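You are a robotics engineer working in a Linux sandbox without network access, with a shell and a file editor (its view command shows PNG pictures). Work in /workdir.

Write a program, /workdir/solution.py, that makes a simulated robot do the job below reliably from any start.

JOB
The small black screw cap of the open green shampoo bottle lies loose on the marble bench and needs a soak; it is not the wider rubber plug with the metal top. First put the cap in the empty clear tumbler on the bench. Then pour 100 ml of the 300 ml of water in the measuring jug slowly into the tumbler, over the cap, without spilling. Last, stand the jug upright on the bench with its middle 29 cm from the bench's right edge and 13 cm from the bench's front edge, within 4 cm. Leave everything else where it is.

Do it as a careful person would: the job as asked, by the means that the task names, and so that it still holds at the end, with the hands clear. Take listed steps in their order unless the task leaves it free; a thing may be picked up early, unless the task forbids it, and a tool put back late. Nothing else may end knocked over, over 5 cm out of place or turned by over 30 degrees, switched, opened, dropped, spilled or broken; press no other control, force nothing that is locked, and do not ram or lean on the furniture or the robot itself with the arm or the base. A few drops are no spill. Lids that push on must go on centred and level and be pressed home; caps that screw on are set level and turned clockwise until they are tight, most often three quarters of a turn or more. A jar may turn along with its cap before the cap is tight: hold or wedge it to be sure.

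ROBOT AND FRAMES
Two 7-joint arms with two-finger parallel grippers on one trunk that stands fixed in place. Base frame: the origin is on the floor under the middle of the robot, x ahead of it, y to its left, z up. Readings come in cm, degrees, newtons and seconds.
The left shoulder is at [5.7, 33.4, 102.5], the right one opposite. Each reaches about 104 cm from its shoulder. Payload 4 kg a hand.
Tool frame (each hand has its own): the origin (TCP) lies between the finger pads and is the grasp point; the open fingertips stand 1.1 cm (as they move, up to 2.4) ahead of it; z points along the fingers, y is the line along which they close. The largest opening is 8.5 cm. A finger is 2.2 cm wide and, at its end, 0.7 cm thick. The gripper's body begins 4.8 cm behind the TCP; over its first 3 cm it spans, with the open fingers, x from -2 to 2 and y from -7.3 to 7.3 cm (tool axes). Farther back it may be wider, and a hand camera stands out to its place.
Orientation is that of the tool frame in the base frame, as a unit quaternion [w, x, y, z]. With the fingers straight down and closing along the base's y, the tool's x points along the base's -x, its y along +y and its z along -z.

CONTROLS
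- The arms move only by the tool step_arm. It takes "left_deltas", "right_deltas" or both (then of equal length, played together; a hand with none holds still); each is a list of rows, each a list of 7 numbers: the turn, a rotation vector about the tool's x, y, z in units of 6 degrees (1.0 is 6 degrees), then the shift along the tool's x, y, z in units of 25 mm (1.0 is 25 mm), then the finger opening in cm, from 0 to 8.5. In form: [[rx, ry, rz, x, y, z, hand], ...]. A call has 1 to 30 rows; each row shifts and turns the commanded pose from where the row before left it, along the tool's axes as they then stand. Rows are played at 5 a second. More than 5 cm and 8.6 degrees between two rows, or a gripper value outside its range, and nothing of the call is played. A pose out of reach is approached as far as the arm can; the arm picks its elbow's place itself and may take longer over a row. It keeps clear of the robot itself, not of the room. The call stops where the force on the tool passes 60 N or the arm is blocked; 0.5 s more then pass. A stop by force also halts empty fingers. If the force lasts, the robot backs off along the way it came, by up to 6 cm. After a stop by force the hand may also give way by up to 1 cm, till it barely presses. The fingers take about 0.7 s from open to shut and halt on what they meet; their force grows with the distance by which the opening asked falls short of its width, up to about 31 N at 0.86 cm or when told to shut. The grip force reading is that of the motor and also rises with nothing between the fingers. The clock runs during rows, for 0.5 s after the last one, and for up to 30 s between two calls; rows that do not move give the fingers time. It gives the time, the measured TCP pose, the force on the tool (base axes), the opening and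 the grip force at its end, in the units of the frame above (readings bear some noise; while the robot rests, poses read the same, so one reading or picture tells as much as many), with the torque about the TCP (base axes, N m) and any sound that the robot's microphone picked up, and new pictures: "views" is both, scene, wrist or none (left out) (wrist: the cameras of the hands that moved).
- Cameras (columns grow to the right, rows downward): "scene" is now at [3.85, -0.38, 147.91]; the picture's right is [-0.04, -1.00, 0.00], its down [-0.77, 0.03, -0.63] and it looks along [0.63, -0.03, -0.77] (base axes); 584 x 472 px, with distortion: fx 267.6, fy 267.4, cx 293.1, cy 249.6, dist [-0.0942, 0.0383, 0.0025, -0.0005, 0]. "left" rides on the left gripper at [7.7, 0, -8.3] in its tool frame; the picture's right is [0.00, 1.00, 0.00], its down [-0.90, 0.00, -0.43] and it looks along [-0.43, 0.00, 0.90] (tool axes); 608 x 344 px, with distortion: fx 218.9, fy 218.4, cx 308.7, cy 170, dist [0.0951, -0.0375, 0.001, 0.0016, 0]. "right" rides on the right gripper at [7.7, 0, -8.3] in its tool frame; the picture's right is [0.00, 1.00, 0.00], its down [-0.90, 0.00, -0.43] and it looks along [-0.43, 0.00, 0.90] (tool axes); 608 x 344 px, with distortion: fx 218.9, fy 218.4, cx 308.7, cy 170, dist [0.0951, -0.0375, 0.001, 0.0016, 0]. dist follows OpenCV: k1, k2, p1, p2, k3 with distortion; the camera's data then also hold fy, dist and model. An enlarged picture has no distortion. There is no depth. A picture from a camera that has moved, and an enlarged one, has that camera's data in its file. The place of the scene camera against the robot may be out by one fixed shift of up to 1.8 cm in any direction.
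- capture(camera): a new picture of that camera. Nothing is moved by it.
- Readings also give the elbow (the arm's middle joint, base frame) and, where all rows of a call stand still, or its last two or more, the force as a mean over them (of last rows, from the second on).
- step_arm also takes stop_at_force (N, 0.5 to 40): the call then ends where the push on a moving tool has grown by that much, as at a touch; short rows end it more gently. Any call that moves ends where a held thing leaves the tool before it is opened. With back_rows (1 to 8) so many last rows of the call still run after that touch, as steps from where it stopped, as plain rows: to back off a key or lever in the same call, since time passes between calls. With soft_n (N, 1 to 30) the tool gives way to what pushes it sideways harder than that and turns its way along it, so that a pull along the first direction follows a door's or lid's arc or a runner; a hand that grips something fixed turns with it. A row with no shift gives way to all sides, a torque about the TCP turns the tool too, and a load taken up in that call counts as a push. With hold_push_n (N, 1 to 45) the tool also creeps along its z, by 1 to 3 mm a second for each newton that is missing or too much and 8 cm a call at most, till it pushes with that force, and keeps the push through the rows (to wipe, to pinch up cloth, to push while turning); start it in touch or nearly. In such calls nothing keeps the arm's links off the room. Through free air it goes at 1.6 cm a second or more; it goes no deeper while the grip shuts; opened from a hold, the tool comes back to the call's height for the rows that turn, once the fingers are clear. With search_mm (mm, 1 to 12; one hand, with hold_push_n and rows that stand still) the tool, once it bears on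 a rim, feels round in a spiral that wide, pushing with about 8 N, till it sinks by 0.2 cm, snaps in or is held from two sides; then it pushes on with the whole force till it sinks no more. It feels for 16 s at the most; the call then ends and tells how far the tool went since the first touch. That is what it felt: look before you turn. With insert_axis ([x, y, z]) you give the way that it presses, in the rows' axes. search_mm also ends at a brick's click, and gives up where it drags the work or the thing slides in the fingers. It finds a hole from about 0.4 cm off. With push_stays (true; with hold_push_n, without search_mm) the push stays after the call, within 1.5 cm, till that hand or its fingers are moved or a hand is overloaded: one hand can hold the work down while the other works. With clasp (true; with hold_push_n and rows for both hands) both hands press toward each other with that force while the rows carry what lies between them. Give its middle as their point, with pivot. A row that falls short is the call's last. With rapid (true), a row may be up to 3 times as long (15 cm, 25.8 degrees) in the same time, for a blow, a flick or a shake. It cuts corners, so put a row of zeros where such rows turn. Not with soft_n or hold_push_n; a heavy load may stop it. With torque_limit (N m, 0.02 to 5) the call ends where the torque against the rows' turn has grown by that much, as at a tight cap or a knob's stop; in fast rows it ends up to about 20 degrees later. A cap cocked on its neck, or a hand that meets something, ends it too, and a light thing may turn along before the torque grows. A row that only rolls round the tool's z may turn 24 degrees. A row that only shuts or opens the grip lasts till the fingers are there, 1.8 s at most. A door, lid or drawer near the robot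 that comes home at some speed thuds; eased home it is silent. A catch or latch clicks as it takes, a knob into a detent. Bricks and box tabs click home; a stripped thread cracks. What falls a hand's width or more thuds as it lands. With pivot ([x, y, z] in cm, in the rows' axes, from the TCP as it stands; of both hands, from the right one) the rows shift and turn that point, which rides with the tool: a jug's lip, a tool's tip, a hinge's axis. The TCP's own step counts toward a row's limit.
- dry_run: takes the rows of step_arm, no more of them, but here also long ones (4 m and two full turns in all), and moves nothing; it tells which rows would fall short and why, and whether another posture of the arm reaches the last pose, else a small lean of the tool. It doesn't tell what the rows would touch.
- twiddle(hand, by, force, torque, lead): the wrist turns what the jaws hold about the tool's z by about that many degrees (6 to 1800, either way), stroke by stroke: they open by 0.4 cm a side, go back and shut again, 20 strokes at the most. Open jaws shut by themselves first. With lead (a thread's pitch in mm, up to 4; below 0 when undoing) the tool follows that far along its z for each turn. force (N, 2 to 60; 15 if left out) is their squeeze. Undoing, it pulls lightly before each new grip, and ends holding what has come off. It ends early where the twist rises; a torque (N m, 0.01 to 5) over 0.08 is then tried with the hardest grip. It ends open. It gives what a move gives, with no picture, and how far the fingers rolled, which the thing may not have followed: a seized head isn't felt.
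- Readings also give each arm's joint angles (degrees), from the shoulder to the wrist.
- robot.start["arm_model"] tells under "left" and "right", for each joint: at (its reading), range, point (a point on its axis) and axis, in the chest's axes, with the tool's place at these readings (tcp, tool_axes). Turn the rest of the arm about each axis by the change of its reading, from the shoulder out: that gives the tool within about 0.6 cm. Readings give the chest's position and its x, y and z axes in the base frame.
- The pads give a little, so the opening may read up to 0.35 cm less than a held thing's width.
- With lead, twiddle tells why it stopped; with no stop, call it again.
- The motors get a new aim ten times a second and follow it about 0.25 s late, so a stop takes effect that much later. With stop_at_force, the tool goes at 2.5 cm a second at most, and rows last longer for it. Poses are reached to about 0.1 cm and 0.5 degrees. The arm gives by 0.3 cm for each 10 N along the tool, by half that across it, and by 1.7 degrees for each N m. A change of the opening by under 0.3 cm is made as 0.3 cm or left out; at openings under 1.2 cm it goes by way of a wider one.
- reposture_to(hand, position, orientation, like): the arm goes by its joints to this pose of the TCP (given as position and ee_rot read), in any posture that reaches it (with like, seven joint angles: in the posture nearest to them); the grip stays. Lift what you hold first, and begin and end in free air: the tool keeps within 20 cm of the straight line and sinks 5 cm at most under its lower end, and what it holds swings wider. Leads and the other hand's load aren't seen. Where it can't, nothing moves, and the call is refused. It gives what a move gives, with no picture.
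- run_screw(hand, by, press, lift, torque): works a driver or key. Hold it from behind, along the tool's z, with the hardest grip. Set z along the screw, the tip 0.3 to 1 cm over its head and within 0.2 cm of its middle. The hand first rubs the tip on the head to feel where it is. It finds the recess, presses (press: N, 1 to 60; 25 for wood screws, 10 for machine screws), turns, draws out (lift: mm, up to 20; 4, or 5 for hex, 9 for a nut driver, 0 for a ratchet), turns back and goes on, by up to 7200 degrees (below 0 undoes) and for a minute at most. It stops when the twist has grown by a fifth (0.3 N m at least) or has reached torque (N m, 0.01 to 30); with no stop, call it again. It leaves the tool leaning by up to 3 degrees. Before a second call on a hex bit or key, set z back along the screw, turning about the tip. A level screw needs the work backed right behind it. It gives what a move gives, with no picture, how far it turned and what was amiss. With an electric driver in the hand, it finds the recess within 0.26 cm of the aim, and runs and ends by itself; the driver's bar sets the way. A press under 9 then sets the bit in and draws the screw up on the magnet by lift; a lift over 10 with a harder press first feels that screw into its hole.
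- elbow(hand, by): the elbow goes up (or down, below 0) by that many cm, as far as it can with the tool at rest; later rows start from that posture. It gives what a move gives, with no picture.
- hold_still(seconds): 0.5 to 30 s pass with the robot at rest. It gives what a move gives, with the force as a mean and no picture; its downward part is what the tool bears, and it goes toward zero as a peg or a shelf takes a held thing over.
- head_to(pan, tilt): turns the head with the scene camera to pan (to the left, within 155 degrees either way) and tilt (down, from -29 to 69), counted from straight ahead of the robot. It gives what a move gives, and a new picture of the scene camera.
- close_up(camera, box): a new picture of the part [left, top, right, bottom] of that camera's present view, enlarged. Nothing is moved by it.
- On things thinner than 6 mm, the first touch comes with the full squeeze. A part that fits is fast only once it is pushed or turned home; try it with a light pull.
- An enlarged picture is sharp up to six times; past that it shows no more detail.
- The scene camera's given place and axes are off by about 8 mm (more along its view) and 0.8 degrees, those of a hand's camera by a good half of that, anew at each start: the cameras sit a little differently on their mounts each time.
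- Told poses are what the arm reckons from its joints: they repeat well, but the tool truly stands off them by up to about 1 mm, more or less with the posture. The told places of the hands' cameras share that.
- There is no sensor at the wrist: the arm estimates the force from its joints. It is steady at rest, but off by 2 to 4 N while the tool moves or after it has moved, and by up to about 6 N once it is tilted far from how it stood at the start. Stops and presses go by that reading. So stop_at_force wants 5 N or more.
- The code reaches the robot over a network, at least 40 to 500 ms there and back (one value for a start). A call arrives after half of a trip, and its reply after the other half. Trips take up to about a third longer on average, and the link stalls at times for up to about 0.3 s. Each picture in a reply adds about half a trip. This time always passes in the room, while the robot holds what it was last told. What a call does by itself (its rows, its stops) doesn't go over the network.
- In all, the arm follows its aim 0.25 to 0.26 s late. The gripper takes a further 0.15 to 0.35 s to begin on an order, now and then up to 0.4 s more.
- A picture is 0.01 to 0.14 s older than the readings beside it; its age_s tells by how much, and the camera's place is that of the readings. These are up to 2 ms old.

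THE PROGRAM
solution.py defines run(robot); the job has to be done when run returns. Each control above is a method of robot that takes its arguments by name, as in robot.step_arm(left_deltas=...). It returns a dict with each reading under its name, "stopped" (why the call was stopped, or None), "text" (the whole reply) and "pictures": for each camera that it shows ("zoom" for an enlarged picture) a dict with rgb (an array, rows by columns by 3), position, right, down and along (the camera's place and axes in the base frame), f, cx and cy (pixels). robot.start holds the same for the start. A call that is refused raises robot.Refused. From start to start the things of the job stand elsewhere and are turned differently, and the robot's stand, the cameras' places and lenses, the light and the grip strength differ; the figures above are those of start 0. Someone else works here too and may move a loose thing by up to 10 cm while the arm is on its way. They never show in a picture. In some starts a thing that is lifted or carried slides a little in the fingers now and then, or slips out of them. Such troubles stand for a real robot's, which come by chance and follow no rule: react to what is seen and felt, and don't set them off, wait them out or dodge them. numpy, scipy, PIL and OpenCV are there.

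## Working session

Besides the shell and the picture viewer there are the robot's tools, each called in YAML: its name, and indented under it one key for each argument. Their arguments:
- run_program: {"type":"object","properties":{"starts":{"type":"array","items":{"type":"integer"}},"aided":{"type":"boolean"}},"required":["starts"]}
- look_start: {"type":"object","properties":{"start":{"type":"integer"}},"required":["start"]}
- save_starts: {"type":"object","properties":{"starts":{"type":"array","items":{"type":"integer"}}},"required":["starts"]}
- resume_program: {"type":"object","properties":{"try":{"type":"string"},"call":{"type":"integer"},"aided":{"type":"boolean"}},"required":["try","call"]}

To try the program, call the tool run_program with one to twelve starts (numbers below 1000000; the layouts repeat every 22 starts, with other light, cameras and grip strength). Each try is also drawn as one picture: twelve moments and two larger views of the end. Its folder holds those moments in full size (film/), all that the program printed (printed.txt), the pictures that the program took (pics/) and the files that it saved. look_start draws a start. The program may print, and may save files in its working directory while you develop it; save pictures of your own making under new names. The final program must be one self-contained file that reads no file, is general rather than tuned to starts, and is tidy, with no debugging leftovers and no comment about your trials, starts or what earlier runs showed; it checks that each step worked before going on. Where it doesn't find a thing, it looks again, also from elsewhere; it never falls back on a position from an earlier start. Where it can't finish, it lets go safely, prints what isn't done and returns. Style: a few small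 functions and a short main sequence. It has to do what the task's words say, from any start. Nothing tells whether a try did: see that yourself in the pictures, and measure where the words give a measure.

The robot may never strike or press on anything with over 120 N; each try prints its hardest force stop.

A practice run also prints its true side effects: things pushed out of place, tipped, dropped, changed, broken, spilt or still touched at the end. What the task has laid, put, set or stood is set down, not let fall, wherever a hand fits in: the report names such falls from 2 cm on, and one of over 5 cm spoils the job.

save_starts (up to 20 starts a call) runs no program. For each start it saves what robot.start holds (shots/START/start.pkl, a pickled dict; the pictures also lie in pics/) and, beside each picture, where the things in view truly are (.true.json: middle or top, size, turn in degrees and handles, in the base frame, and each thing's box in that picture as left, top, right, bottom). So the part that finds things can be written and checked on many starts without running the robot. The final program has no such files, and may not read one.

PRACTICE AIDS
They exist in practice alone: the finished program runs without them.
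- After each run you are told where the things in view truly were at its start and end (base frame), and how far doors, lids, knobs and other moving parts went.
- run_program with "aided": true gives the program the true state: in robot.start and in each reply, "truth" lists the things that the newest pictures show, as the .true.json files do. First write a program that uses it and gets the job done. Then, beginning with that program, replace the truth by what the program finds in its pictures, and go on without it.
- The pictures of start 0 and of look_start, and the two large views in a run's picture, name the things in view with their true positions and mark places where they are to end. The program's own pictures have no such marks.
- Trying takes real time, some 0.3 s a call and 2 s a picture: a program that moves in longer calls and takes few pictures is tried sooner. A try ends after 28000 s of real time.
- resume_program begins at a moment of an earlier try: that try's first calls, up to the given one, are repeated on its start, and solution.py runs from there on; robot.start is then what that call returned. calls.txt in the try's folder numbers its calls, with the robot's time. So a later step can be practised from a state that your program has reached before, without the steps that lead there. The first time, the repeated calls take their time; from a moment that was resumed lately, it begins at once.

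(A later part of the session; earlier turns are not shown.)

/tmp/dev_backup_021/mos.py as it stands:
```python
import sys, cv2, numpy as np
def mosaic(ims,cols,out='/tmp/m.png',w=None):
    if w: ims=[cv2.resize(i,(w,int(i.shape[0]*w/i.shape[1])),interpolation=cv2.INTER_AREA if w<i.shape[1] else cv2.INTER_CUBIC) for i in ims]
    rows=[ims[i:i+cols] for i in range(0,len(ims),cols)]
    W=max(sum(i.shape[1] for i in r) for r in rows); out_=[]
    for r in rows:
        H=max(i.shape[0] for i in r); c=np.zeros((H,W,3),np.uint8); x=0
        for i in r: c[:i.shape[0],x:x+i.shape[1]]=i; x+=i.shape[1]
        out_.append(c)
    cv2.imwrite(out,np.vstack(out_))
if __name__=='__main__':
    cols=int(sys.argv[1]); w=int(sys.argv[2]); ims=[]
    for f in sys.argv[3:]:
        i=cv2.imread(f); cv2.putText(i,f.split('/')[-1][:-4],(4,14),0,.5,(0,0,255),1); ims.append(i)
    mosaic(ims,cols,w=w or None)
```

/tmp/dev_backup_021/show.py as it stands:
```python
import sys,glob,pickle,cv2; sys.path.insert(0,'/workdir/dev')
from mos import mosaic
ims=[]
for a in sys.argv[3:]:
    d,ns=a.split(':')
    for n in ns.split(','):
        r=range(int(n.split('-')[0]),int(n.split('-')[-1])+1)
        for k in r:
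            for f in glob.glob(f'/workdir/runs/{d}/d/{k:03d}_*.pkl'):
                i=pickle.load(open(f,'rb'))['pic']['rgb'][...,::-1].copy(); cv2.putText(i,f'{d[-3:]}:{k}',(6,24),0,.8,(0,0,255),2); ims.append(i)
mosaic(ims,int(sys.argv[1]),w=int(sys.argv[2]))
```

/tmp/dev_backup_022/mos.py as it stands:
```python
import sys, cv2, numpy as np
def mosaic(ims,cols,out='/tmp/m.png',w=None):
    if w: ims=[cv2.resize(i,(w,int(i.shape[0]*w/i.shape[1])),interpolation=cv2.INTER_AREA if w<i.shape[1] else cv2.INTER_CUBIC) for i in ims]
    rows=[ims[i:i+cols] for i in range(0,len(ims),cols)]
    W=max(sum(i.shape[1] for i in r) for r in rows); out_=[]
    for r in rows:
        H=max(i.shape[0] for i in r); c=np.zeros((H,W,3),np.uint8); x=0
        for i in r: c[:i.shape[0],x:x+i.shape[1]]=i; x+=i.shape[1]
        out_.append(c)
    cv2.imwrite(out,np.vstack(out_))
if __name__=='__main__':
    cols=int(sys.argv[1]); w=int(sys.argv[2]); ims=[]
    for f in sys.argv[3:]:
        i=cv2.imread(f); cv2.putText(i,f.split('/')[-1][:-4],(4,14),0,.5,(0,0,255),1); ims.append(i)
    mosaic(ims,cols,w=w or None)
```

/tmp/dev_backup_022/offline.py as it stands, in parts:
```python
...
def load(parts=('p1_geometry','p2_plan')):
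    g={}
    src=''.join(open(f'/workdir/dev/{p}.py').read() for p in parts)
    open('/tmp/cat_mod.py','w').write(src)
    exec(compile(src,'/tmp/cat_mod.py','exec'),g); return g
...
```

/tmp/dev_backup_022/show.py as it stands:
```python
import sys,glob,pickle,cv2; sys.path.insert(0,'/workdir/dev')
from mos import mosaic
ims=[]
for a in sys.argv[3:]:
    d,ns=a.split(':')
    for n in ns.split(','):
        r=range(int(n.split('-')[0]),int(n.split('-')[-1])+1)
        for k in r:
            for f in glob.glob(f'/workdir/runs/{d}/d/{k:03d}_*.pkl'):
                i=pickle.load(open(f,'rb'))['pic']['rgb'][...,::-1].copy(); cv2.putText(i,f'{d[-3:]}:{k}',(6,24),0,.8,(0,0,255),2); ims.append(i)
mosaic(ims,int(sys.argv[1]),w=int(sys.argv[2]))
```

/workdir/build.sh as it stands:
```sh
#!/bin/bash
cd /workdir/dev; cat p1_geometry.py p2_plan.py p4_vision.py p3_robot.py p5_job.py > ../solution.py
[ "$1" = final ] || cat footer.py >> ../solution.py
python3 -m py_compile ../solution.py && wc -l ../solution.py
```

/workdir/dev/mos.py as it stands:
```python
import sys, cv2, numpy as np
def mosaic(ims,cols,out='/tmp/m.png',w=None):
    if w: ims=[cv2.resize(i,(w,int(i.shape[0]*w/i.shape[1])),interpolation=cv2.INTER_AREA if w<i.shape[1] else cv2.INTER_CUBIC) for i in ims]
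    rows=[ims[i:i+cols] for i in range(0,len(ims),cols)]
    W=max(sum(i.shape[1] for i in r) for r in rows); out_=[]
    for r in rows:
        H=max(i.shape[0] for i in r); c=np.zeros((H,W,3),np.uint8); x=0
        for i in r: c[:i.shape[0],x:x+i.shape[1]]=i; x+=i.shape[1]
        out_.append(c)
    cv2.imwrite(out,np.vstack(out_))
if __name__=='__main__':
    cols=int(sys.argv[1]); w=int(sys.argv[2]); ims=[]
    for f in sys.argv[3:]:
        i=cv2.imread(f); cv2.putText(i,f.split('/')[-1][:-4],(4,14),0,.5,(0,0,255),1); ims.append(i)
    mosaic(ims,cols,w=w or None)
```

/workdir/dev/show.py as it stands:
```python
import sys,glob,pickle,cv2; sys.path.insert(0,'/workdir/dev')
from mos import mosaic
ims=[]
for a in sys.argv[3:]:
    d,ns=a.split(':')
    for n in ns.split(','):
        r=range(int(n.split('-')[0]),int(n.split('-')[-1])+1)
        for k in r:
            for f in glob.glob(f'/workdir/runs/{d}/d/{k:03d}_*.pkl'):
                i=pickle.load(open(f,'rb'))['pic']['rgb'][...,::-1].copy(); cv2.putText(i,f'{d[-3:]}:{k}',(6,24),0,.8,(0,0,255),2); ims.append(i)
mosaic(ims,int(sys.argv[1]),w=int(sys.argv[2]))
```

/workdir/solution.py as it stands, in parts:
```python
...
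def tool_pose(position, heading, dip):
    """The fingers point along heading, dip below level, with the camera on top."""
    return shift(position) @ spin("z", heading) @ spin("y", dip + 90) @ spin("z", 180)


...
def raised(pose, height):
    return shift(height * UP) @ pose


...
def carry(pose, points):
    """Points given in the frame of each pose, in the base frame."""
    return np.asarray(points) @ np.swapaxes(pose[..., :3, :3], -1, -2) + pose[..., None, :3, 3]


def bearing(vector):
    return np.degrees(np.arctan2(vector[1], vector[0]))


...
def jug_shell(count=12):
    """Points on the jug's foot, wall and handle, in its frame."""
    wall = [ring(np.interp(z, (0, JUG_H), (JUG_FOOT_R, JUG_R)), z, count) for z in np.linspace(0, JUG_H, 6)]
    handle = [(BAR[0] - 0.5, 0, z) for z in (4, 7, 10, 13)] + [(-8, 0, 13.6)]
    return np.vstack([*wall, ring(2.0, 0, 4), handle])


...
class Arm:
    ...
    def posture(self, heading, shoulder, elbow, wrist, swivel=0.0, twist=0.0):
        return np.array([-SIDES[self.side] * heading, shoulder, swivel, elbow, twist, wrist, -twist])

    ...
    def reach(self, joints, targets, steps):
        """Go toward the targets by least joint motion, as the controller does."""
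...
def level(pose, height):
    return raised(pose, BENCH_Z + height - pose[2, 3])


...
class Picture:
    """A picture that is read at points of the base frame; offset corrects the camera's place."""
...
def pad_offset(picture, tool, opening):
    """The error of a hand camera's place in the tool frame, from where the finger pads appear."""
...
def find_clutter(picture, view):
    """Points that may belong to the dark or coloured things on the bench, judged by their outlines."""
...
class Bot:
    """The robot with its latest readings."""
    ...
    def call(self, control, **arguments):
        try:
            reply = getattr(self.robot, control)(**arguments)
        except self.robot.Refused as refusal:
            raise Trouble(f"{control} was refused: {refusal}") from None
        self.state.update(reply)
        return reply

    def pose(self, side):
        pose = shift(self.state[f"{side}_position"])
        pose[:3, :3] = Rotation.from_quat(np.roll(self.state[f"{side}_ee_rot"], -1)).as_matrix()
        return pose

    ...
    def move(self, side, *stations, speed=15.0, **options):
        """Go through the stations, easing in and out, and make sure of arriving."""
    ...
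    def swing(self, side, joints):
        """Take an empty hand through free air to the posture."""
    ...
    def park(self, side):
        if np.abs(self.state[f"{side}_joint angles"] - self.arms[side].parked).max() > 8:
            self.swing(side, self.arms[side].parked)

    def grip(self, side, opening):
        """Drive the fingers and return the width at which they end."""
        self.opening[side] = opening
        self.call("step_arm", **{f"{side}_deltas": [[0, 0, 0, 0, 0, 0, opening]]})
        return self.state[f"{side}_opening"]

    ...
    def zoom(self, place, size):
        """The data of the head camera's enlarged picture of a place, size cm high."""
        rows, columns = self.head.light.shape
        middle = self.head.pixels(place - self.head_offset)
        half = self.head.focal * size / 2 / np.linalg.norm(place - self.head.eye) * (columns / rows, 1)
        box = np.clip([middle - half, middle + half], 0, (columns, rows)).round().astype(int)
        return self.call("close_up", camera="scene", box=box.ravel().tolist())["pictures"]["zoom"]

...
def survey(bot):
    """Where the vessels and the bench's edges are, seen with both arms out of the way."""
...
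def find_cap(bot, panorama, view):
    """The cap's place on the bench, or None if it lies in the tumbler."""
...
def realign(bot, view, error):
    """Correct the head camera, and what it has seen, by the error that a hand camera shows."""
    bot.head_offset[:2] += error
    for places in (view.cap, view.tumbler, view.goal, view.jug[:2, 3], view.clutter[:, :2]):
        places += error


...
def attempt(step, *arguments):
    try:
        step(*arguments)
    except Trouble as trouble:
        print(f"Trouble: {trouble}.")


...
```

run_program:
  starts: [205,213,215,217]
  aided: true

```text
start 205: the program ran to its end; ended at 212 s after 109 calls; force stops 0; side effects: none; picture: runs/024_start205/film.png
truly, at the start (base frame, cm): lid middle [82.0, 24.0, 80.8], turned -90.0 degrees; tumbler middle [78.6, 11.8, 84.6], turned -61.0 degrees; measuring jug middle [78.0, -15.4, 87.3], turned -103.0 degrees; front strip top [82.8, -2.8, 80.0], turned -90.0 degrees
truly, at the end (base frame, cm): lid middle [76.5, 12.5, 83.3], turned -11.0 degrees; tumbler middle [78.6, 11.8, 84.6], turned -61.0 degrees; measuring jug middle [83.8, -32.3, 87.3], turned -80.0 degrees; front strip top [82.8, -2.8, 80.0], turned -90.0 degrees; bathroom door middle [37.5, 82.1, 100.4], turned to 0.0 degrees (shut 0.0, open 88.0)
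truly, parts that move: bathroom door turns from 0 (shut) to 88 (open) degrees: 0 at the start, 0 to 0 on the way, 0 at the end; spray trigger turns from 0 (shut) to 20 (open) degrees: -0 at the start, -0 to -0 on the way, -0 at the end; empty soap box flap turns from 0 (shut) to 88 (open) degrees: 62 at the start, 62 to 62 on the way, 62 at the end; shower cap box flap turns from 0 (shut) to 88 (open) degrees: 0 at the start, 0 to 0 on the way, 0 at the end; soap box flap turns from 0 (shut) to 88 (open) degrees: 0 at the start, 0 to 0 on the way, 0 at the end
Trouble: injected drop.
The cap is in the tumbler.
About 101 ml have been poured.
The jug stands at its place.

start 213: the program ran to its end; ended at 550 s after 259 calls; force stops 0; side effects: none; picture: runs/024_start213/film.png
truly, at the start (base frame, cm): lid middle [77.0, 34.0, 80.8], turned -90.0 degrees; tumbler middle [74.8, 44.3, 84.6], turned 37.0 degrees; measuring jug middle [83.5, -7.2, 87.3], turned -161.0 degrees; front strip top [77.8, 7.2, 80.0], turned -90.0 degrees
truly, at the end (base frame, cm): tumbler middle [74.8, 44.3, 84.6], turned 37.0 degrees; measuring jug middle [83.5, -7.2, 87.3], turned -161.0 degrees; front strip top [77.8, 7.2, 80.0], turned -90.0 degrees; bathroom door middle [32.5, 92.1, 100.4], turned to 0.0 degrees (shut 0.0, open 88.0)
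truly, parts that move: bathroom door turns from 0 (shut) to 88 (open) degrees: 0 at the start, 0 to 0 on the way, 0 at the end; spray trigger turns from 0 (shut) to 20 (open) degrees: -0 at the start, -0 to -0 on the way, -0 at the end
Trouble: injected drop.
Trouble: the cap is not seen.
Trouble: the cap is not seen.
Trouble: the cap is not seen.
Trouble: the cap is not seen.
Trouble: the cap is not seen.
Trouble: the cap is not seen.
Trouble: the cap is not seen.
Trouble: the cap is not seen.
Trouble: the cap is not seen.
Trouble: the cap is not seen.
Trouble: the cap is not seen.
NOT DONE: the cap is not in the tumbler.
NOT DONE: about 0 ml have been poured.
NOT DONE: the jug is not at its place.

start 215: the program ran to its end; ended at 216 s after 111 calls; force stops 0; side effects: none; picture: runs/024_start215/film.png
truly, at the start (base frame, cm): lid middle [72.0, 24.0, 80.8], turned -90.0 degrees; tumbler middle [77.9, 14.2, 84.6], turned -102.0 degrees; measuring jug middle [70.3, -10.2, 87.3], turned -57.0 degrees; front strip top [72.8, -2.8, 80.0], turned -90.0 degrees; bathroom door middle [27.5, 82.1, 100.4], turned to 0.0 degrees (shut 0.0, open 88.0); door knob middle [57.4, 81.5, 98.5], turned to -0.0 degrees (shut 0.0, open 60.0)
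truly, at the end (base frame, cm): lid middle [77.7, 15.4, 83.5], turned -92.0 degrees; tumbler middle [77.9, 14.2, 84.6], turned -102.0 degrees; measuring jug middle [73.2, -31.5, 87.3], turned -57.0 degrees; front strip top [72.8, -2.8, 80.0], turned -90.0 degrees; bathroom door middle [27.5, 82.1, 100.4], turned to 0.0 degrees (shut 0.0, open 88.0)
truly, parts that move: bathroom door turns from 0 (shut) to 88 (open) degrees: 0 at the start, 0 to 0 on the way, 0 at the end; door knob turns from 0 (shut) to 60 (open) degrees: -0 at the start, -0 to -0 on the way, -0 at the end; spray trigger turns from 0 (shut) to 20 (open) degrees: -0 at the start, -0 to -0 on the way, -0 at the end; empty soap box flap turns from 0 (shut) to 88 (open) degrees: 62 at the start, 62 to 62 on the way, 62 at the end; shower cap box flap turns from 0 (shut) to 88 (open) degrees: 0 at the start, 0 to 0 on the way, 0 at the end; soap box flap turns from 0 (shut) to 88 (open) degrees: 0 at the start, 0 to 0 on the way, 0 at the end
Trouble: injected drop.
The cap is in the tumbler.
About 108 ml have been poured.
The jug stands at its place.

start 217: the program ran to its end; ended at 576 s after 247 calls; force stops 0; side effects: none; picture: runs/024_start217/film.png
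truly, at the start (base frame, cm): lid middle [72.0, 34.0, 80.8], turned -90.0 degrees; tumbler middle [75.4, 41.8, 84.6], turned 21.0 degrees; measuring jug middle [70.1, 0.3, 87.3], turned -129.0 degrees; front strip top [72.8, 7.2, 80.0], turned -90.0 degrees
truly, at the end (base frame, cm): lid middle [81.7, 24.0, 80.8], turned 180.0 degrees; tumbler middle [82.6, 36.0, 84.6], turned 22.0 degrees; measuring jug middle [70.1, 0.3, 87.3], turned -129.0 degrees; front strip top [72.8, 7.2, 80.0], turned -90.0 degrees; bathroom door middle [27.5, 92.1, 100.4], turned to 0.0 degrees (shut 0.0, open 88.0)
truly, parts that move: bathroom door turns from 0 (shut) to 88 (open) degrees: 0 at the start, 0 to 0 on the way, 0 at the end; spray trigger turns from 0 (shut) to 20 (open) degrees: -0 at the start, -0 to -0 on the way, -0 at the end
Trouble: injected drop.
Trouble: the tumbler is not seen.
Trouble: the tumbler is not seen.
Trouble: the tumbler is not seen.
Trouble: the tumbler is not seen.
Trouble: the tumbler is not seen.
Trouble: the tumbler is not seen.
Trouble: the tumbler is not seen.
Trouble: the tumbler is not seen.
Trouble: the tumbler is not seen.
Trouble: the tumbler is not seen.
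Trouble: the tumbler is not seen.
NOT DONE: the cap is not in the tumbler.
NOT DONE: about 0 ml have been poured.
NOT DONE: the jug is not at its place.
```

```bash
cd /workdir && export OMP_NUM_THREADS=1; sed -n 2,62p runs/024_start217/log.txt; echo; sed -n 28,56p runs/024_start213/log.txt; ls runs/024_start217/d | head -32 | tr '\n' ' '; echo;  ls runs/024_start213/d | head -32 | tr '\n' ' '
```

```text
[  16.3    21] 2 withdraw () -> None
[  17.5    32] 6 locate (tumbler_score) -> ([75.2  40.63 80.  ], 0.6620385)
[  17.5    34] 6 locate (tumbler_score) -> ([75.13 40.61 80.04], 0.66407394)
[  17.5    38] 6 locate (rim_score) -> ([71.07  1.33 80.  ], 0.7799986)
[  17.5    39] 6 locate (rim_score) -> ([71.13  1.33 79.96], 0.78050345)
[  17.5    46] 7 locate (tumbler_score) -> ([75.2  40.66 80.  ], 0.6621572)
[  17.5    48] 7 locate (rim_score) -> ([70.98  1.31 80.07], 0.814512)
[  17.5    48] 7 locate (rim_score) -> ([71.07  1.31 80.  ], 0.81392)
[  17.5    48] 7 survey () -> (tumbler=[75.2  40.66] goal=[ 72.69 -20.5 ] jug=[71.07  1.31 80.  ]@49)
[  17.5    48] 7 locate (cap_score) -> ([71.58 32.9  80.85], 0.90019524)
[  17.5    48] 7 locate (cap_score) -> ([72.84 38.79 81.95], -0.014974519)
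[  17.5    48] 7 find_cap () -> [71.58 32.9 ]
[  17.5    51] 7 > pick_cap (cost=8.52 style=(49.66, 78, 0) side=left)
[  30.1    55] 8 grip left 4.2 4.24 [1.6, -0.3, 1.2]
[  33.7    62] 10 pad_offset () -> ([ 0.17  0.1  -0.44], 0.7130982)
[  33.7    62] 10 locate (cap_score) -> ([71.64 33.94 80.85], 0.5960734)
[  33.7    62] 10 realign ([0.07 1.04]) -> None
[  33.7    65] 11 locate (tumbler_score) -> ([75.22 41.7  80.  ], 0.71743536)
[  33.7    65] 11 confirm_tumbler () -> None
[  33.7    66] 12 locate (rim_score) -> ([71.13  2.36 80.  ], 0.80369055)
[  38.0    71] 14 pad_offset () -> ([ 0.16  0.11 -0.42], 0.70109075)
[  38.0    71] 14 locate (cap_score) -> ([71.91 33.92 80.85], 0.8080714)
[  38.0    71] 14 realign ([ 0.27 -0.02]) -> None
[  38.0    73] 15 locate (tumbler_score) -> ([75.89 34.43 80.  ], 0.06747937)
[  38.0    73] 15 confirm_tumbler () -> None
[  38.0    74] 16 locate (rim_score) -> ([71.4   2.33 80.  ], 0.8091628)
[  42.6    79] 18 grip left 0 2.04 [-0.1, 0.0, 1.3]
[  42.6    79] INJECT drophigh
[  48.7    92] 22 grip left 0 0.0 [0.9, -0.2, 1.6]
[  48.7    92] 22 next_step TROUBLE injected drop
[  50.1    93] 23 grip left 3.2 3.19 [0.9, -0.2, 1.6]
[  55.0   100] 25 withdraw () -> None
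[  55.0   100] 25 withdraw () -> None
[  56.1   110] 29 locate (tumbler_score) -> ([ 87.33 -10.7   80.  ], 0.15201475)
[  56.1   112] 29 locate (tumbler_score) -> ([ 84.53 -10.19  82.13], 0.16229641)
[  61.0   115] 30 grip left 8.5 8.52 [1.8, -0.5, 0.7]
[  63.4   121] 32 pad_offset () -> ([-0.12  0.11 -0.23], 0.5463685)
[  66.8   127] 33 locate (tumbler_score) -> ([70.2   6.83 80.  ], 0.119927995)
[  66.8   127] 33 locate (tumbler_score) -> ([70.07  8.1  81.47], 0.23838311)
[  70.3   131] 34 grip left 8.5 8.52 [0.0, -0.4, 1.2]
[  73.9   139] 36 pad_offset () -> ([-0.19  0.12 -0.28], 0.58780694)
[  78.4   146] 37 locate (tumbler_score) -> ([83.3  36.23 80.  ], 0.35426855)
[  78.4   146] 37 locate (tumbler_score) -> ([82.19 34.72 81.8 ], 0.35904026)
[  81.7   149] 38 grip right 8.5 8.52 [1.3, 2.9, -0.1]
[  84.8   156] 40 pad_offset () -> ([ 0.21 -0.31 -0.81], 0.50289536)
[  88.7   161] 41 locate (tumbler_score) -> ([71.47  4.2  80.  ], 0.077781945)
[  88.7   162] 41 locate (tumbler_score) -> ([71.84  6.13 78.22], 0.08635872)
[  92.1   166] 42 grip right 8.5 8.52 [-3.0, 0.3, 1.4]
[  95.8   172] 44 pad_offset () -> ([ 0.29 -0.29 -0.64], 0.6547096)
[ 100.6   179] 45 locate (tumbler_score) -> ([62.53 11.67 80.  ], 0.050915435)
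[ 100.6   180] 45 locate (tumbler_score) -> ([62.53 11.64 79.87], 0.05215965)
[ 100.6   180] 45 survey TROUBLE the tumbler is not seen
[ 100.6   180] 45 next_step TROUBLE the tumbler is not seen
[ 100.6   180] 45 withdraw () -> None
[ 100.6   180] 45 withdraw () -> None
[ 103.9   189] 49 locate (tumbler_score) -> ([ 87.33 -10.7   80.  ], 0.1473537)
[ 103.9   190] 49 locate (tumbler_score) -> ([ 84.56 -10.19  82.11], 0.16047856)
[ 107.6   193] 50 grip left 8.5 8.52 [0.6, 1.5, 0.9]
[ 110.1   199] 52 pad_offset () -> ([-0.14  0.12 -0.21], 0.5357768)
[ 113.3   205] 53 locate (tumbler_score) -> ([70.17  6.83 80.  ], 0.11603556)
[ 113.3   206] 53 locate (tumbler_score) -> ([70.03  8.17 81.56], 0.24633944)

[  41.9    79] 18 grip left 0 2.05 [1.6, 0.4, 1.0]
[  41.9    79] INJECT drophigh
[  48.3    93] 22 grip left 0 0.0 [0.6, 0.6, -1.4]
[  48.3    93] 22 next_step TROUBLE injected drop
[  49.8    95] 23 grip left 3.2 3.19 [0.6, 0.6, -1.2]
[  55.2   103] 25 withdraw () -> None
[  55.2   103] 25 withdraw () -> None
[  56.4   113] 29 locate (tumbler_score) -> ([74.97 44.2  80.  ], 0.87704724)
[  56.4   114] 29 locate (tumbler_score) -> ([74.77 44.09 80.18], 0.88070947)
[  56.4   118] 29 locate (rim_score) -> ([85.5  -5.73 80.  ], 0.9105234)
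[  56.4   119] 29 locate (rim_score) -> ([85.54 -5.76 79.98], 0.9109302)
[  56.4   125] 30 locate (tumbler_score) -> ([74.97 44.22 80.  ], 0.8774759)
[  56.4   126] 30 locate (rim_score) -> ([85.32 -5.73 80.2 ], 0.90648055)
[  56.4   126] 30 locate (rim_score) -> ([85.46 -5.76 80.  ], 0.90643054)
[  56.4   126] 30 survey () -> (tumbler=[74.97 44.22] goal=[ 78.44 -19.48] jug=[85.46 -5.76 80.  ]@18)
[  56.4   126] 30 locate (cap_score) -> ([81.51 60.01 80.85], 0.3151652)
[  56.4   126] 30 locate (cap_score) -> ([76.17 41.91 81.95], 0.048762683)
[  67.1   130] 31 grip left 8.5 8.53 [0.5, 0.8, 0.8]
[  70.2   137] 33 pad_offset () -> ([ 0.06  0.02 -0.21], 0.54826254)
[  74.4   143] 34 locate (cap_score) -> ([79.82 -7.14 80.85], 0.114457816)
[  74.4   143] 34 locate (cap_score) -> ([74.83 42.49 81.95], 0.011643848)
[  75.5   144] 35 grip left 8.5 8.53 [1.5, -0.4, 0.0]
[  79.3   152] 37 pad_offset () -> ([ 0.01 -0.01 -0.23], 0.59633327)
[  84.3   157] 38 locate (cap_score) -> ([90.76 47.39 80.85], 0.22958508)
[  84.3   157] 38 locate (cap_score) -> ([76.43 41.69 81.95], 0.051612273)
[  85.3   159] 39 grip right 8.5 8.53 [0.3, -0.5, 0.8]
[  87.8   164] 41 pad_offset () -> ([ 0.09  0.04 -0.32], 0.5541237)
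[  91.4   168] 42 locate (cap_score) -> ([ 75.33 -11.63  80.85], 0.10567512)
[  91.4   168] 42 locate (cap_score) -> ([71.23 40.49 81.95], 0.0)
003_scene.pkl 004_zoom.pkl 005_zoom.pkl 006_zoom.pkl 007_pick_cap.dat 007_zoom.pkl 010_left.pkl 011_zoom.pkl 012_zoom.pkl 014_left.pkl 015_zoom.pkl 016_zoom.pkl 026_scene.pkl 027_zoom.pkl 028_zoom.pkl 029_zoom.pkl 032_left.pkl 036_left.pkl 040_right.pkl 044_right.pkl 046_scene.pkl 047_zoom.pkl 048_zoom.pkl 049_zoom.pkl 052_left.pkl 056_left.pkl 060_right.pkl 064_right.pkl 066_scene.pkl 067_zoom.pkl 068_zoom.pkl 069_zoom.pkl 
003_scene.pkl 004_zoom.pkl 005_zoom.pkl 006_zoom.pkl 007_pick_cap.dat 007_zoom.pkl 010_left.pkl 011_zoom.pkl 012_zoom.pkl 014_left.pkl 015_zoom.pkl 016_zoom.pkl 026_scene.pkl 027_zoom.pkl 028_zoom.pkl 029_zoom.pkl 030_zoom.pkl 033_left.pkl 037_left.pkl 041_right.pkl 045_right.pkl 047_scene.pkl 048_zoom.pkl 049_zoom.pkl 050_zoom.pkl 051_zoom.pkl 054_left.pkl 058_left.pkl 062_right.pkl 066_right.pkl 068_scene.pkl 069_zoom.pkl 
```

```bash
cd /workdir && export OMP_NUM_THREADS=1; python3 dev/show.py 3 660 024_start217:27,32,36 024_start213:26,27,37
```

```text
(no output)
```

View /tmp/m.png

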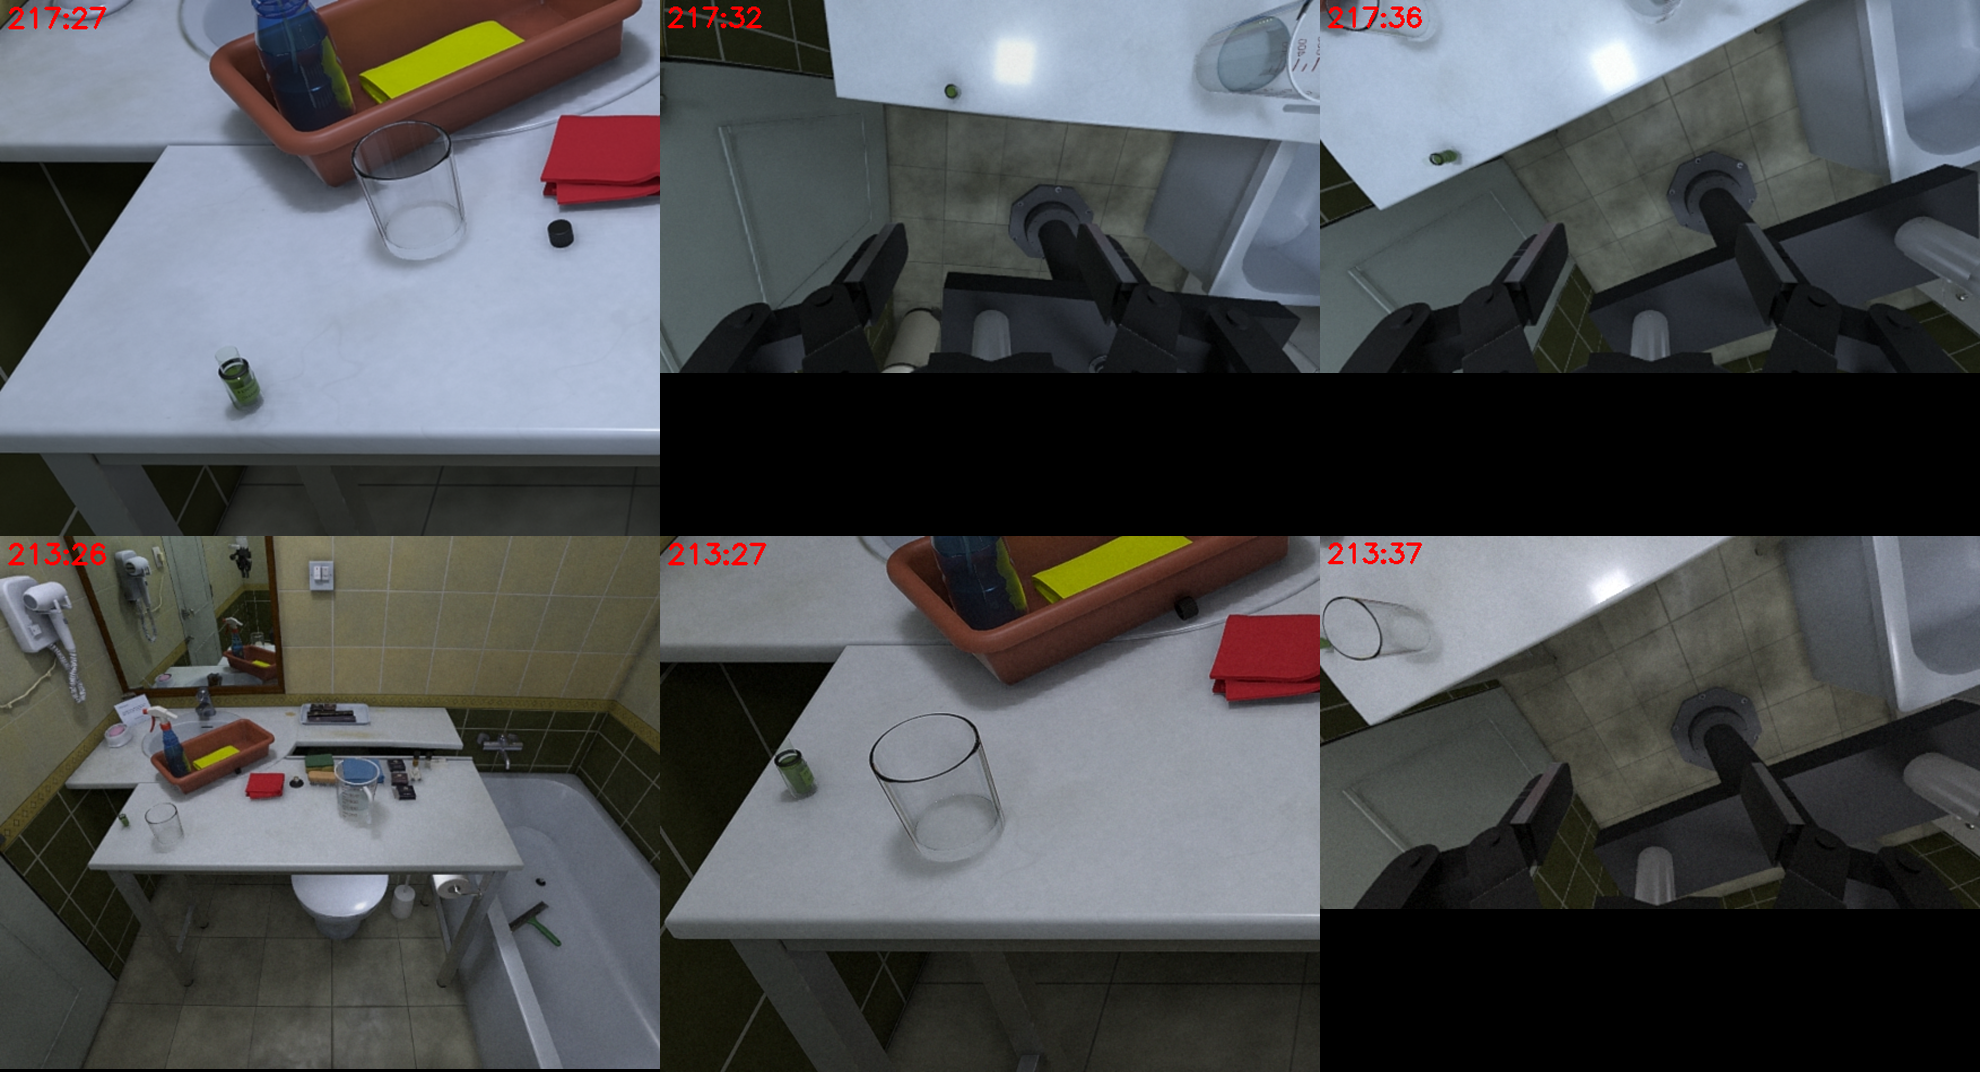

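```bash
cd /workdir && export OMP_NUM_THREADS=1; python3 - <<'E'
import pickle,cv2,numpy as np
x=pickle.load(open('runs/024_start217/d/027_zoom.pkl','rb')); i=x['pic']['rgb'][90:250,290:440]; print(x['pic']['rgb'].shape,x['pic']['f'])
a=cv2.resize(i[...,::-1],None,fx=5,fy=5,interpolation=cv2.INTER_CUBIC)
r=np.log(i[...,0]+12.); r=((r-3)/2.4*255).clip(0,255).astype(np.uint8); r=cv2.cvtColor(cv2.resize(r,None,fx=5,fy=5,interpolation=cv2.INTER_CUBIC),cv2.COLOR_GRAY2BGR)
cv2.imwrite('/tmp/m.png',np.hstack([a,r]))
E
cat dev/gather.py | head -80
```

```text
(475, 584, 3) 1062.6
import sys; sys.path.insert(0,'/workdir/dev')
from aided import *
import os
def upd(v,r):
    t=r['truth']; t=t['things'] if isinstance(t,dict) else t; moved=[]
    for x in t:
        if x['name']=='lid' and x['centre'][1]>-2 and x['centre'][2]<84:
            if np.linalg.norm(v.cap-x['centre'][:2])>1: moved.append(('cap',v.cap,x['centre']))
            v.cap=np.array(x['centre'][:2])
        if x['name']=='tumbler':
            if np.linalg.norm(v.tumbler-x['centre'][:2])>1: moved.append(('tum',v.tumbler,x['centre']))
            v.tumbler=np.array(x['centre'][:2])
        if x['name']=='measuring jug':
            j=standing(x['centre'],x['yaw']+180)@shift([2.45,0,0])
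            if gap(j,v.jug)>1: moved.append(('jug',v.jug[:2,3],j[:2,3],bearing(v.jug[:2,0]),bearing(j[:2,0])))
            v.jug=j
    return moved
def run(robot):
    b=Bot(robot)
    try: work(b)
    except Trouble as e: print('TROUBLE',e)
    for s in SIDES:
        if b.pose(s)[2,3]<105: b.move(s,level(b.pose(s),28),speed=22)
        b.park(s)
    b.call('head_to',pan=150,tilt=-20)
def work(b):
    T0=time.time(); log=open('times.txt','w'); call=b.call
    def timed(c,**k):
        t=time.time(); r=call(c,**k); print(c,r.get('time_s'),round(time.time()-t,1),file=log,flush=True); return r
    b.call=timed
    def see(cam,name):
        r=b.call('capture',camera=cam); keep(b,name,r,cam); m=[x for x in upd(v,r) if not(x[0]=='cap' and name in('c3','t1','j1','j2','scene2'))]
        if m: print('MOVED at',name,b.state['time_s'],m)
        return m
    for s in SIDES: b.park(s)
    r=b.call('head_to',pan=0,tilt=42); v=true_view(r); ps=keep(b,'scene',r,'scene')
    for k,y in enumerate((42,0,-42)): zoom_at(b,'scene',ps,[78,y,81],46,f'tile{k}')
    zoom_at(b,'scene',ps,carry(v.jug,[[0,0,7]])[0],26,'jugz')
    try:
        h='left'; b.opening[h]=4.4; b.grip(h,4.4)
        c=plan_cap(b.arms[h],v); b.swing(h,c.first)
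        if see(h,'c1'): c=plan_cap(b.arms[h],v); b.swing(h,c.first)
        b.move(h,level(c.grasp,8))
        if see(h,'c2'): b.move(h,level(c.grasp,22)); c=plan_cap(b.arms[h],v); b.swing(h,c.first); b.move(h,level(c.grasp,8))
        b.move(h,c.grasp); w=b.grip(h,0)
        if w<1.5: print('missed',w); see(h,'miss')
        b.move(h,level(c.grasp,17),level(drop_pose(v.tumbler,*c.drop),17)); see(h,'t1')
        d=drop_pose(v.tumbler,*c.drop); b.move(h,level(d,13),d); b.grip(h,2.7); b.move(h,level(d,22))
    except Trouble as e:
        print('trouble',e,b.state['time_s'],b.pose(h)[:3,3]); see(h,'lost'); b.move(h,level(b.pose(h),22))
    b.park(h); see('scene','scene2')
    zoom_at(b,'scene',ps,[*v.tumbler,87],22,'tumz')
    p=plan_job(b.arms.values(),v,False) or cheapest(sum((plan_grasps(a,v,(0,)) for a in b.arms.values()),[]))
    if not p: print('no grasp'); return
    h=p.arm.side; b.grip(h,3.6); g=v.jug@p.grip; pickle.dump(p.grip,open('grip.dat','wb'))
    b.swing(h,p.first)
    if see(h,'j1'): return
    b.move(h,backed(g,7)); see(h,'j2')
    zoom_at(b,'scene',ps,carry(v.jug,[[0,0,7]])[0],26,'jugz2')
    print(h,'real',round(time.time()-T0),time.strftime('%X'))
```

View /tmp/m.png

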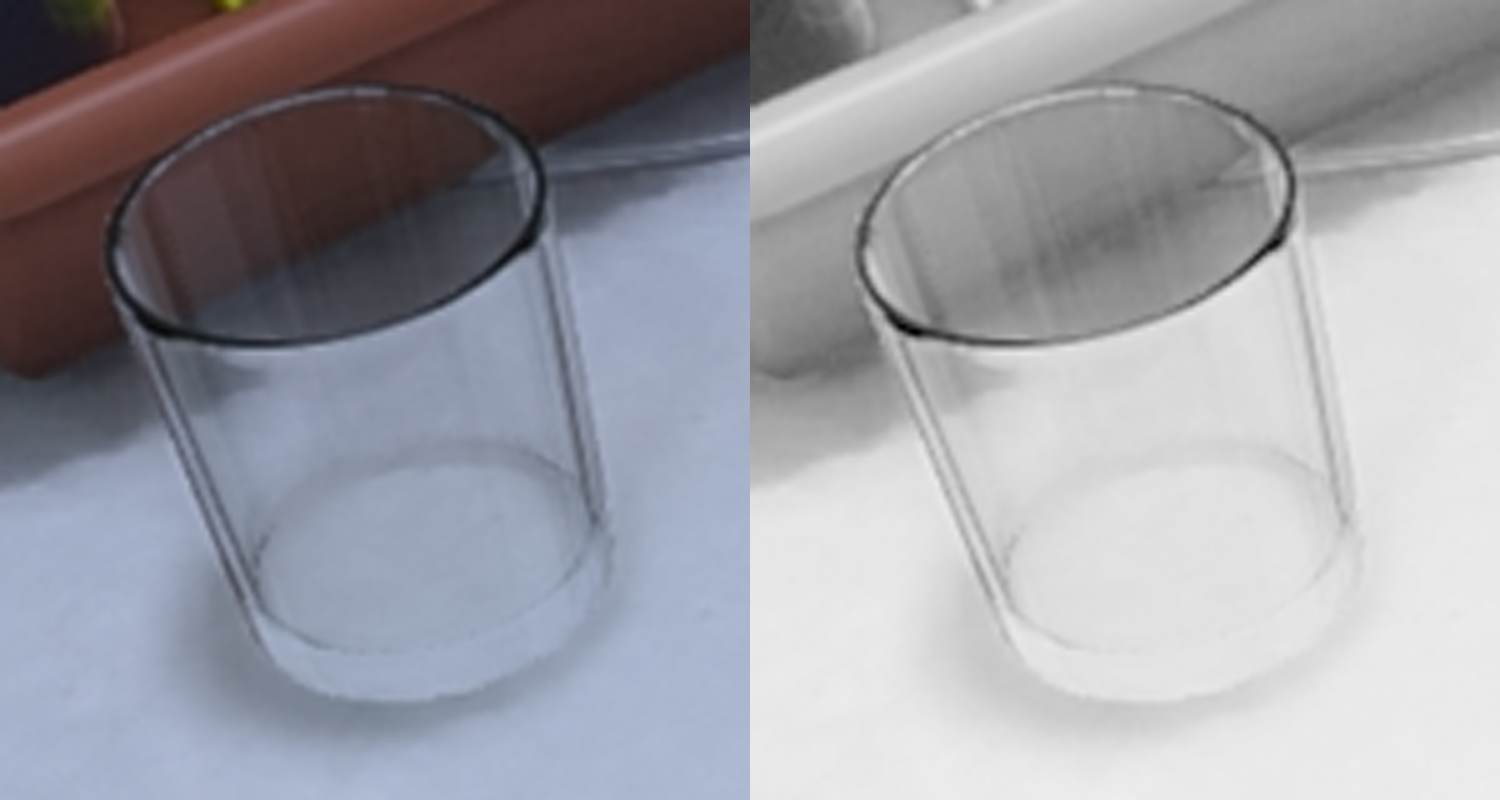

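```bash
cd /workdir && rm -rf /tmp/faults && cat > dev/gather2.py <<'E'


import pickle, os
def run(robot):
    bot = Bot(robot); os.makedirs('d', exist_ok=True)
    try: work(bot)
    except Trouble as e: print('TROUBLE', e)
    attempt(withdraw, bot); robot.head_to(pan=150, tilt=-20)
def true_tumbler(bot):
    t = bot.state['truth']; t = t['things'] if isinstance(t, dict) else t
    return np.array([x['centre'] for x in t if x['name'] == 'tumbler'][0])
def work(bot):
    view, P = survey(bot); view.cap = find_cap(bot, P, view); view.clutter = find_clutter(P, view)
    bot.call('capture', camera='scene'); at = true_tumbler(bot)[:2]; realign(bot, view, at - view.tumbler)
    tree = cKDTree(np.vstack([view.clutter[:, :2], view.cap])); spots = []
    for k, y in enumerate(np.arange(view.right + 100, view.right + 36, -5.5)):
        xs = [x for x in np.arange(view.front + 12, min(view.front + 29, 93), 1.0) if tree.query([x, y])[0] > 6.2 + 2.5 * (k % 2)
              and cKDTree(carry(view.jug, jug_shell())[:, :2]).query(np.linspace([x - 16, y], [x, y], 9))[0].min() > 7]
        if xs: spots.append(np.array([xs[-1], y]))
    print(np.round(spots).tolist()); side, arm = 'left', bot.arms['left']
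    def hold(p): return tool_pose([p[0] - 0.8, p[1] + 3.7, 89.3], 0, 52)
    for n, spot in enumerate(spots):
        bot.grip(side, 2.4)
        top = level(hold(at), 25); j, err = arm.reach(arm.posture(bearing(top[:2, 3] - arm.shoulder[:2]), 35, 70, 45)[None], top[None], 30)
        bot.swing(side, j[0]); bot.move(side, hold(at), speed=14)
        w = bot.grip(side, 0)
        bot.move(side, level(hold(at), 25), level(hold(spot), 25), raised(hold(spot), 1), speed=20); bot.move(side, raised(hold(spot), 0.05), speed=5)
        bot.grip(side, 2.4); bot.move(side, level(hold(spot), 25), speed=20)
        D = {}
        if n % 2 == 0:
            bot.grip(side, 8.5)
            for name, post in dict(far=(-5, 30, 65, 57), near=(-8, 10, 98, 44)).items():
                bot.swing(side, arm.posture(*post)); data = bot.call('capture', camera=side)['pictures'][side]; T = bot.pose(side)
                D[name] = data, T[:3, :3] @ pad_offset(Picture(data), T, 8.5)[0]
        bot.park(side)
        for name, place, size in (('tile', [78, 42 if spot[1] > 26 else 0, 80], 46), ('z34', [*spot, 89], 34), ('z17', [*spot, 85], 17)):
            D[name] = bot.zoom(np.array(place, float), size), bot.head_offset.copy()
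        t = true_tumbler(bot); at = t[:2]; pickle.dump((t, D), open(f'd/spot{n:02d}.pkl', 'wb'))
        if abs(t[2] - 84.6) > .3: print('tumbler fell'); return
E
./build.sh final && cat dev/gather2.py >> solution.py; python3 - <<'E'
import json
for i in range(22):
    t=json.load(open(f'/workdir/shots/{i}/pics/000_scene.true.json'))['things']
    print(i,[(x['name'][:3],[round(c) for c in x['centre'][:2]]) for x in t if x['name'] in('lid','tumbler','measuring jug')])
E
```

```text
1048 ../solution.py
0 [('lid', [72, 24]), ('tum', [66, 6]), ('mea', [72, -21])]
1 [('lid', [72, 24]), ('tum', [75, 13]), ('mea', [70, -3])]
2 [('lid', [77, 29]), ('tum', [70, 12]), ('mea', [89, -10])]
3 [('lid', [77, 34]), ('tum', [70, 8]), ('mea', [74, -9])]
4 [('lid', [72, 24]), ('tum', [72, 11]), ('mea', [67, -9])]
5 [('lid', [72, 34]), ('tum', [69, 18]), ('mea', [80, -7])]
6 [('lid', [72, 24]), ('tum', [66, 3]), ('mea', [77, -17])]
7 [('lid', [82, 24]), ('tum', [79, 12]), ('mea', [78, -15])]
8 [('lid', [77, 29]), ('tum', [73, 6]), ('mea', [78, -14])]
9 [('lid', [77, 34]), ('tum', [76, 21]), ('mea', [83, -4])]
10 [('lid', [77, 29]), ('tum', [82, 19]), ('mea', [71, -1])]
11 [('lid', [82, 29]), ('tum', [82, 18]), ('mea', [90, -6])]
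12 [('lid', [72, 29]), ('tum', [65, 14]), ('mea', [74, -5])]
13 [('lid', [72, 29]), ('tum', [72, 19]), ('mea', [77, -10])]
14 [('lid', [77, 34]), ('tum', [80, 23]), ('mea', [78, -8])]
15 [('lid', [77, 34]), ('tum', [75, 44]), ('mea', [84, -7])]
16 [('lid', [77, 29]), ('tum', [72, -7]), ('mea', [89, -12])]
17 [('lid', [72, 24]), ('tum', [78, 14]), ('mea', [70, -10])]
18 [('lid', [77, 24]), ('tum', [72, 17]), ('mea', [75, -2])]
19 [('lid', [72, 34]), ('tum', [75, 42]), ('mea', [70, 0])]
20 [('lid', [72, 34]), ('tum', [66, 14]), ('mea', [68, -10])]
21 [('lid', [77, 34]), ('tum', [75, 24]), ('mea', [81, 6])]
```

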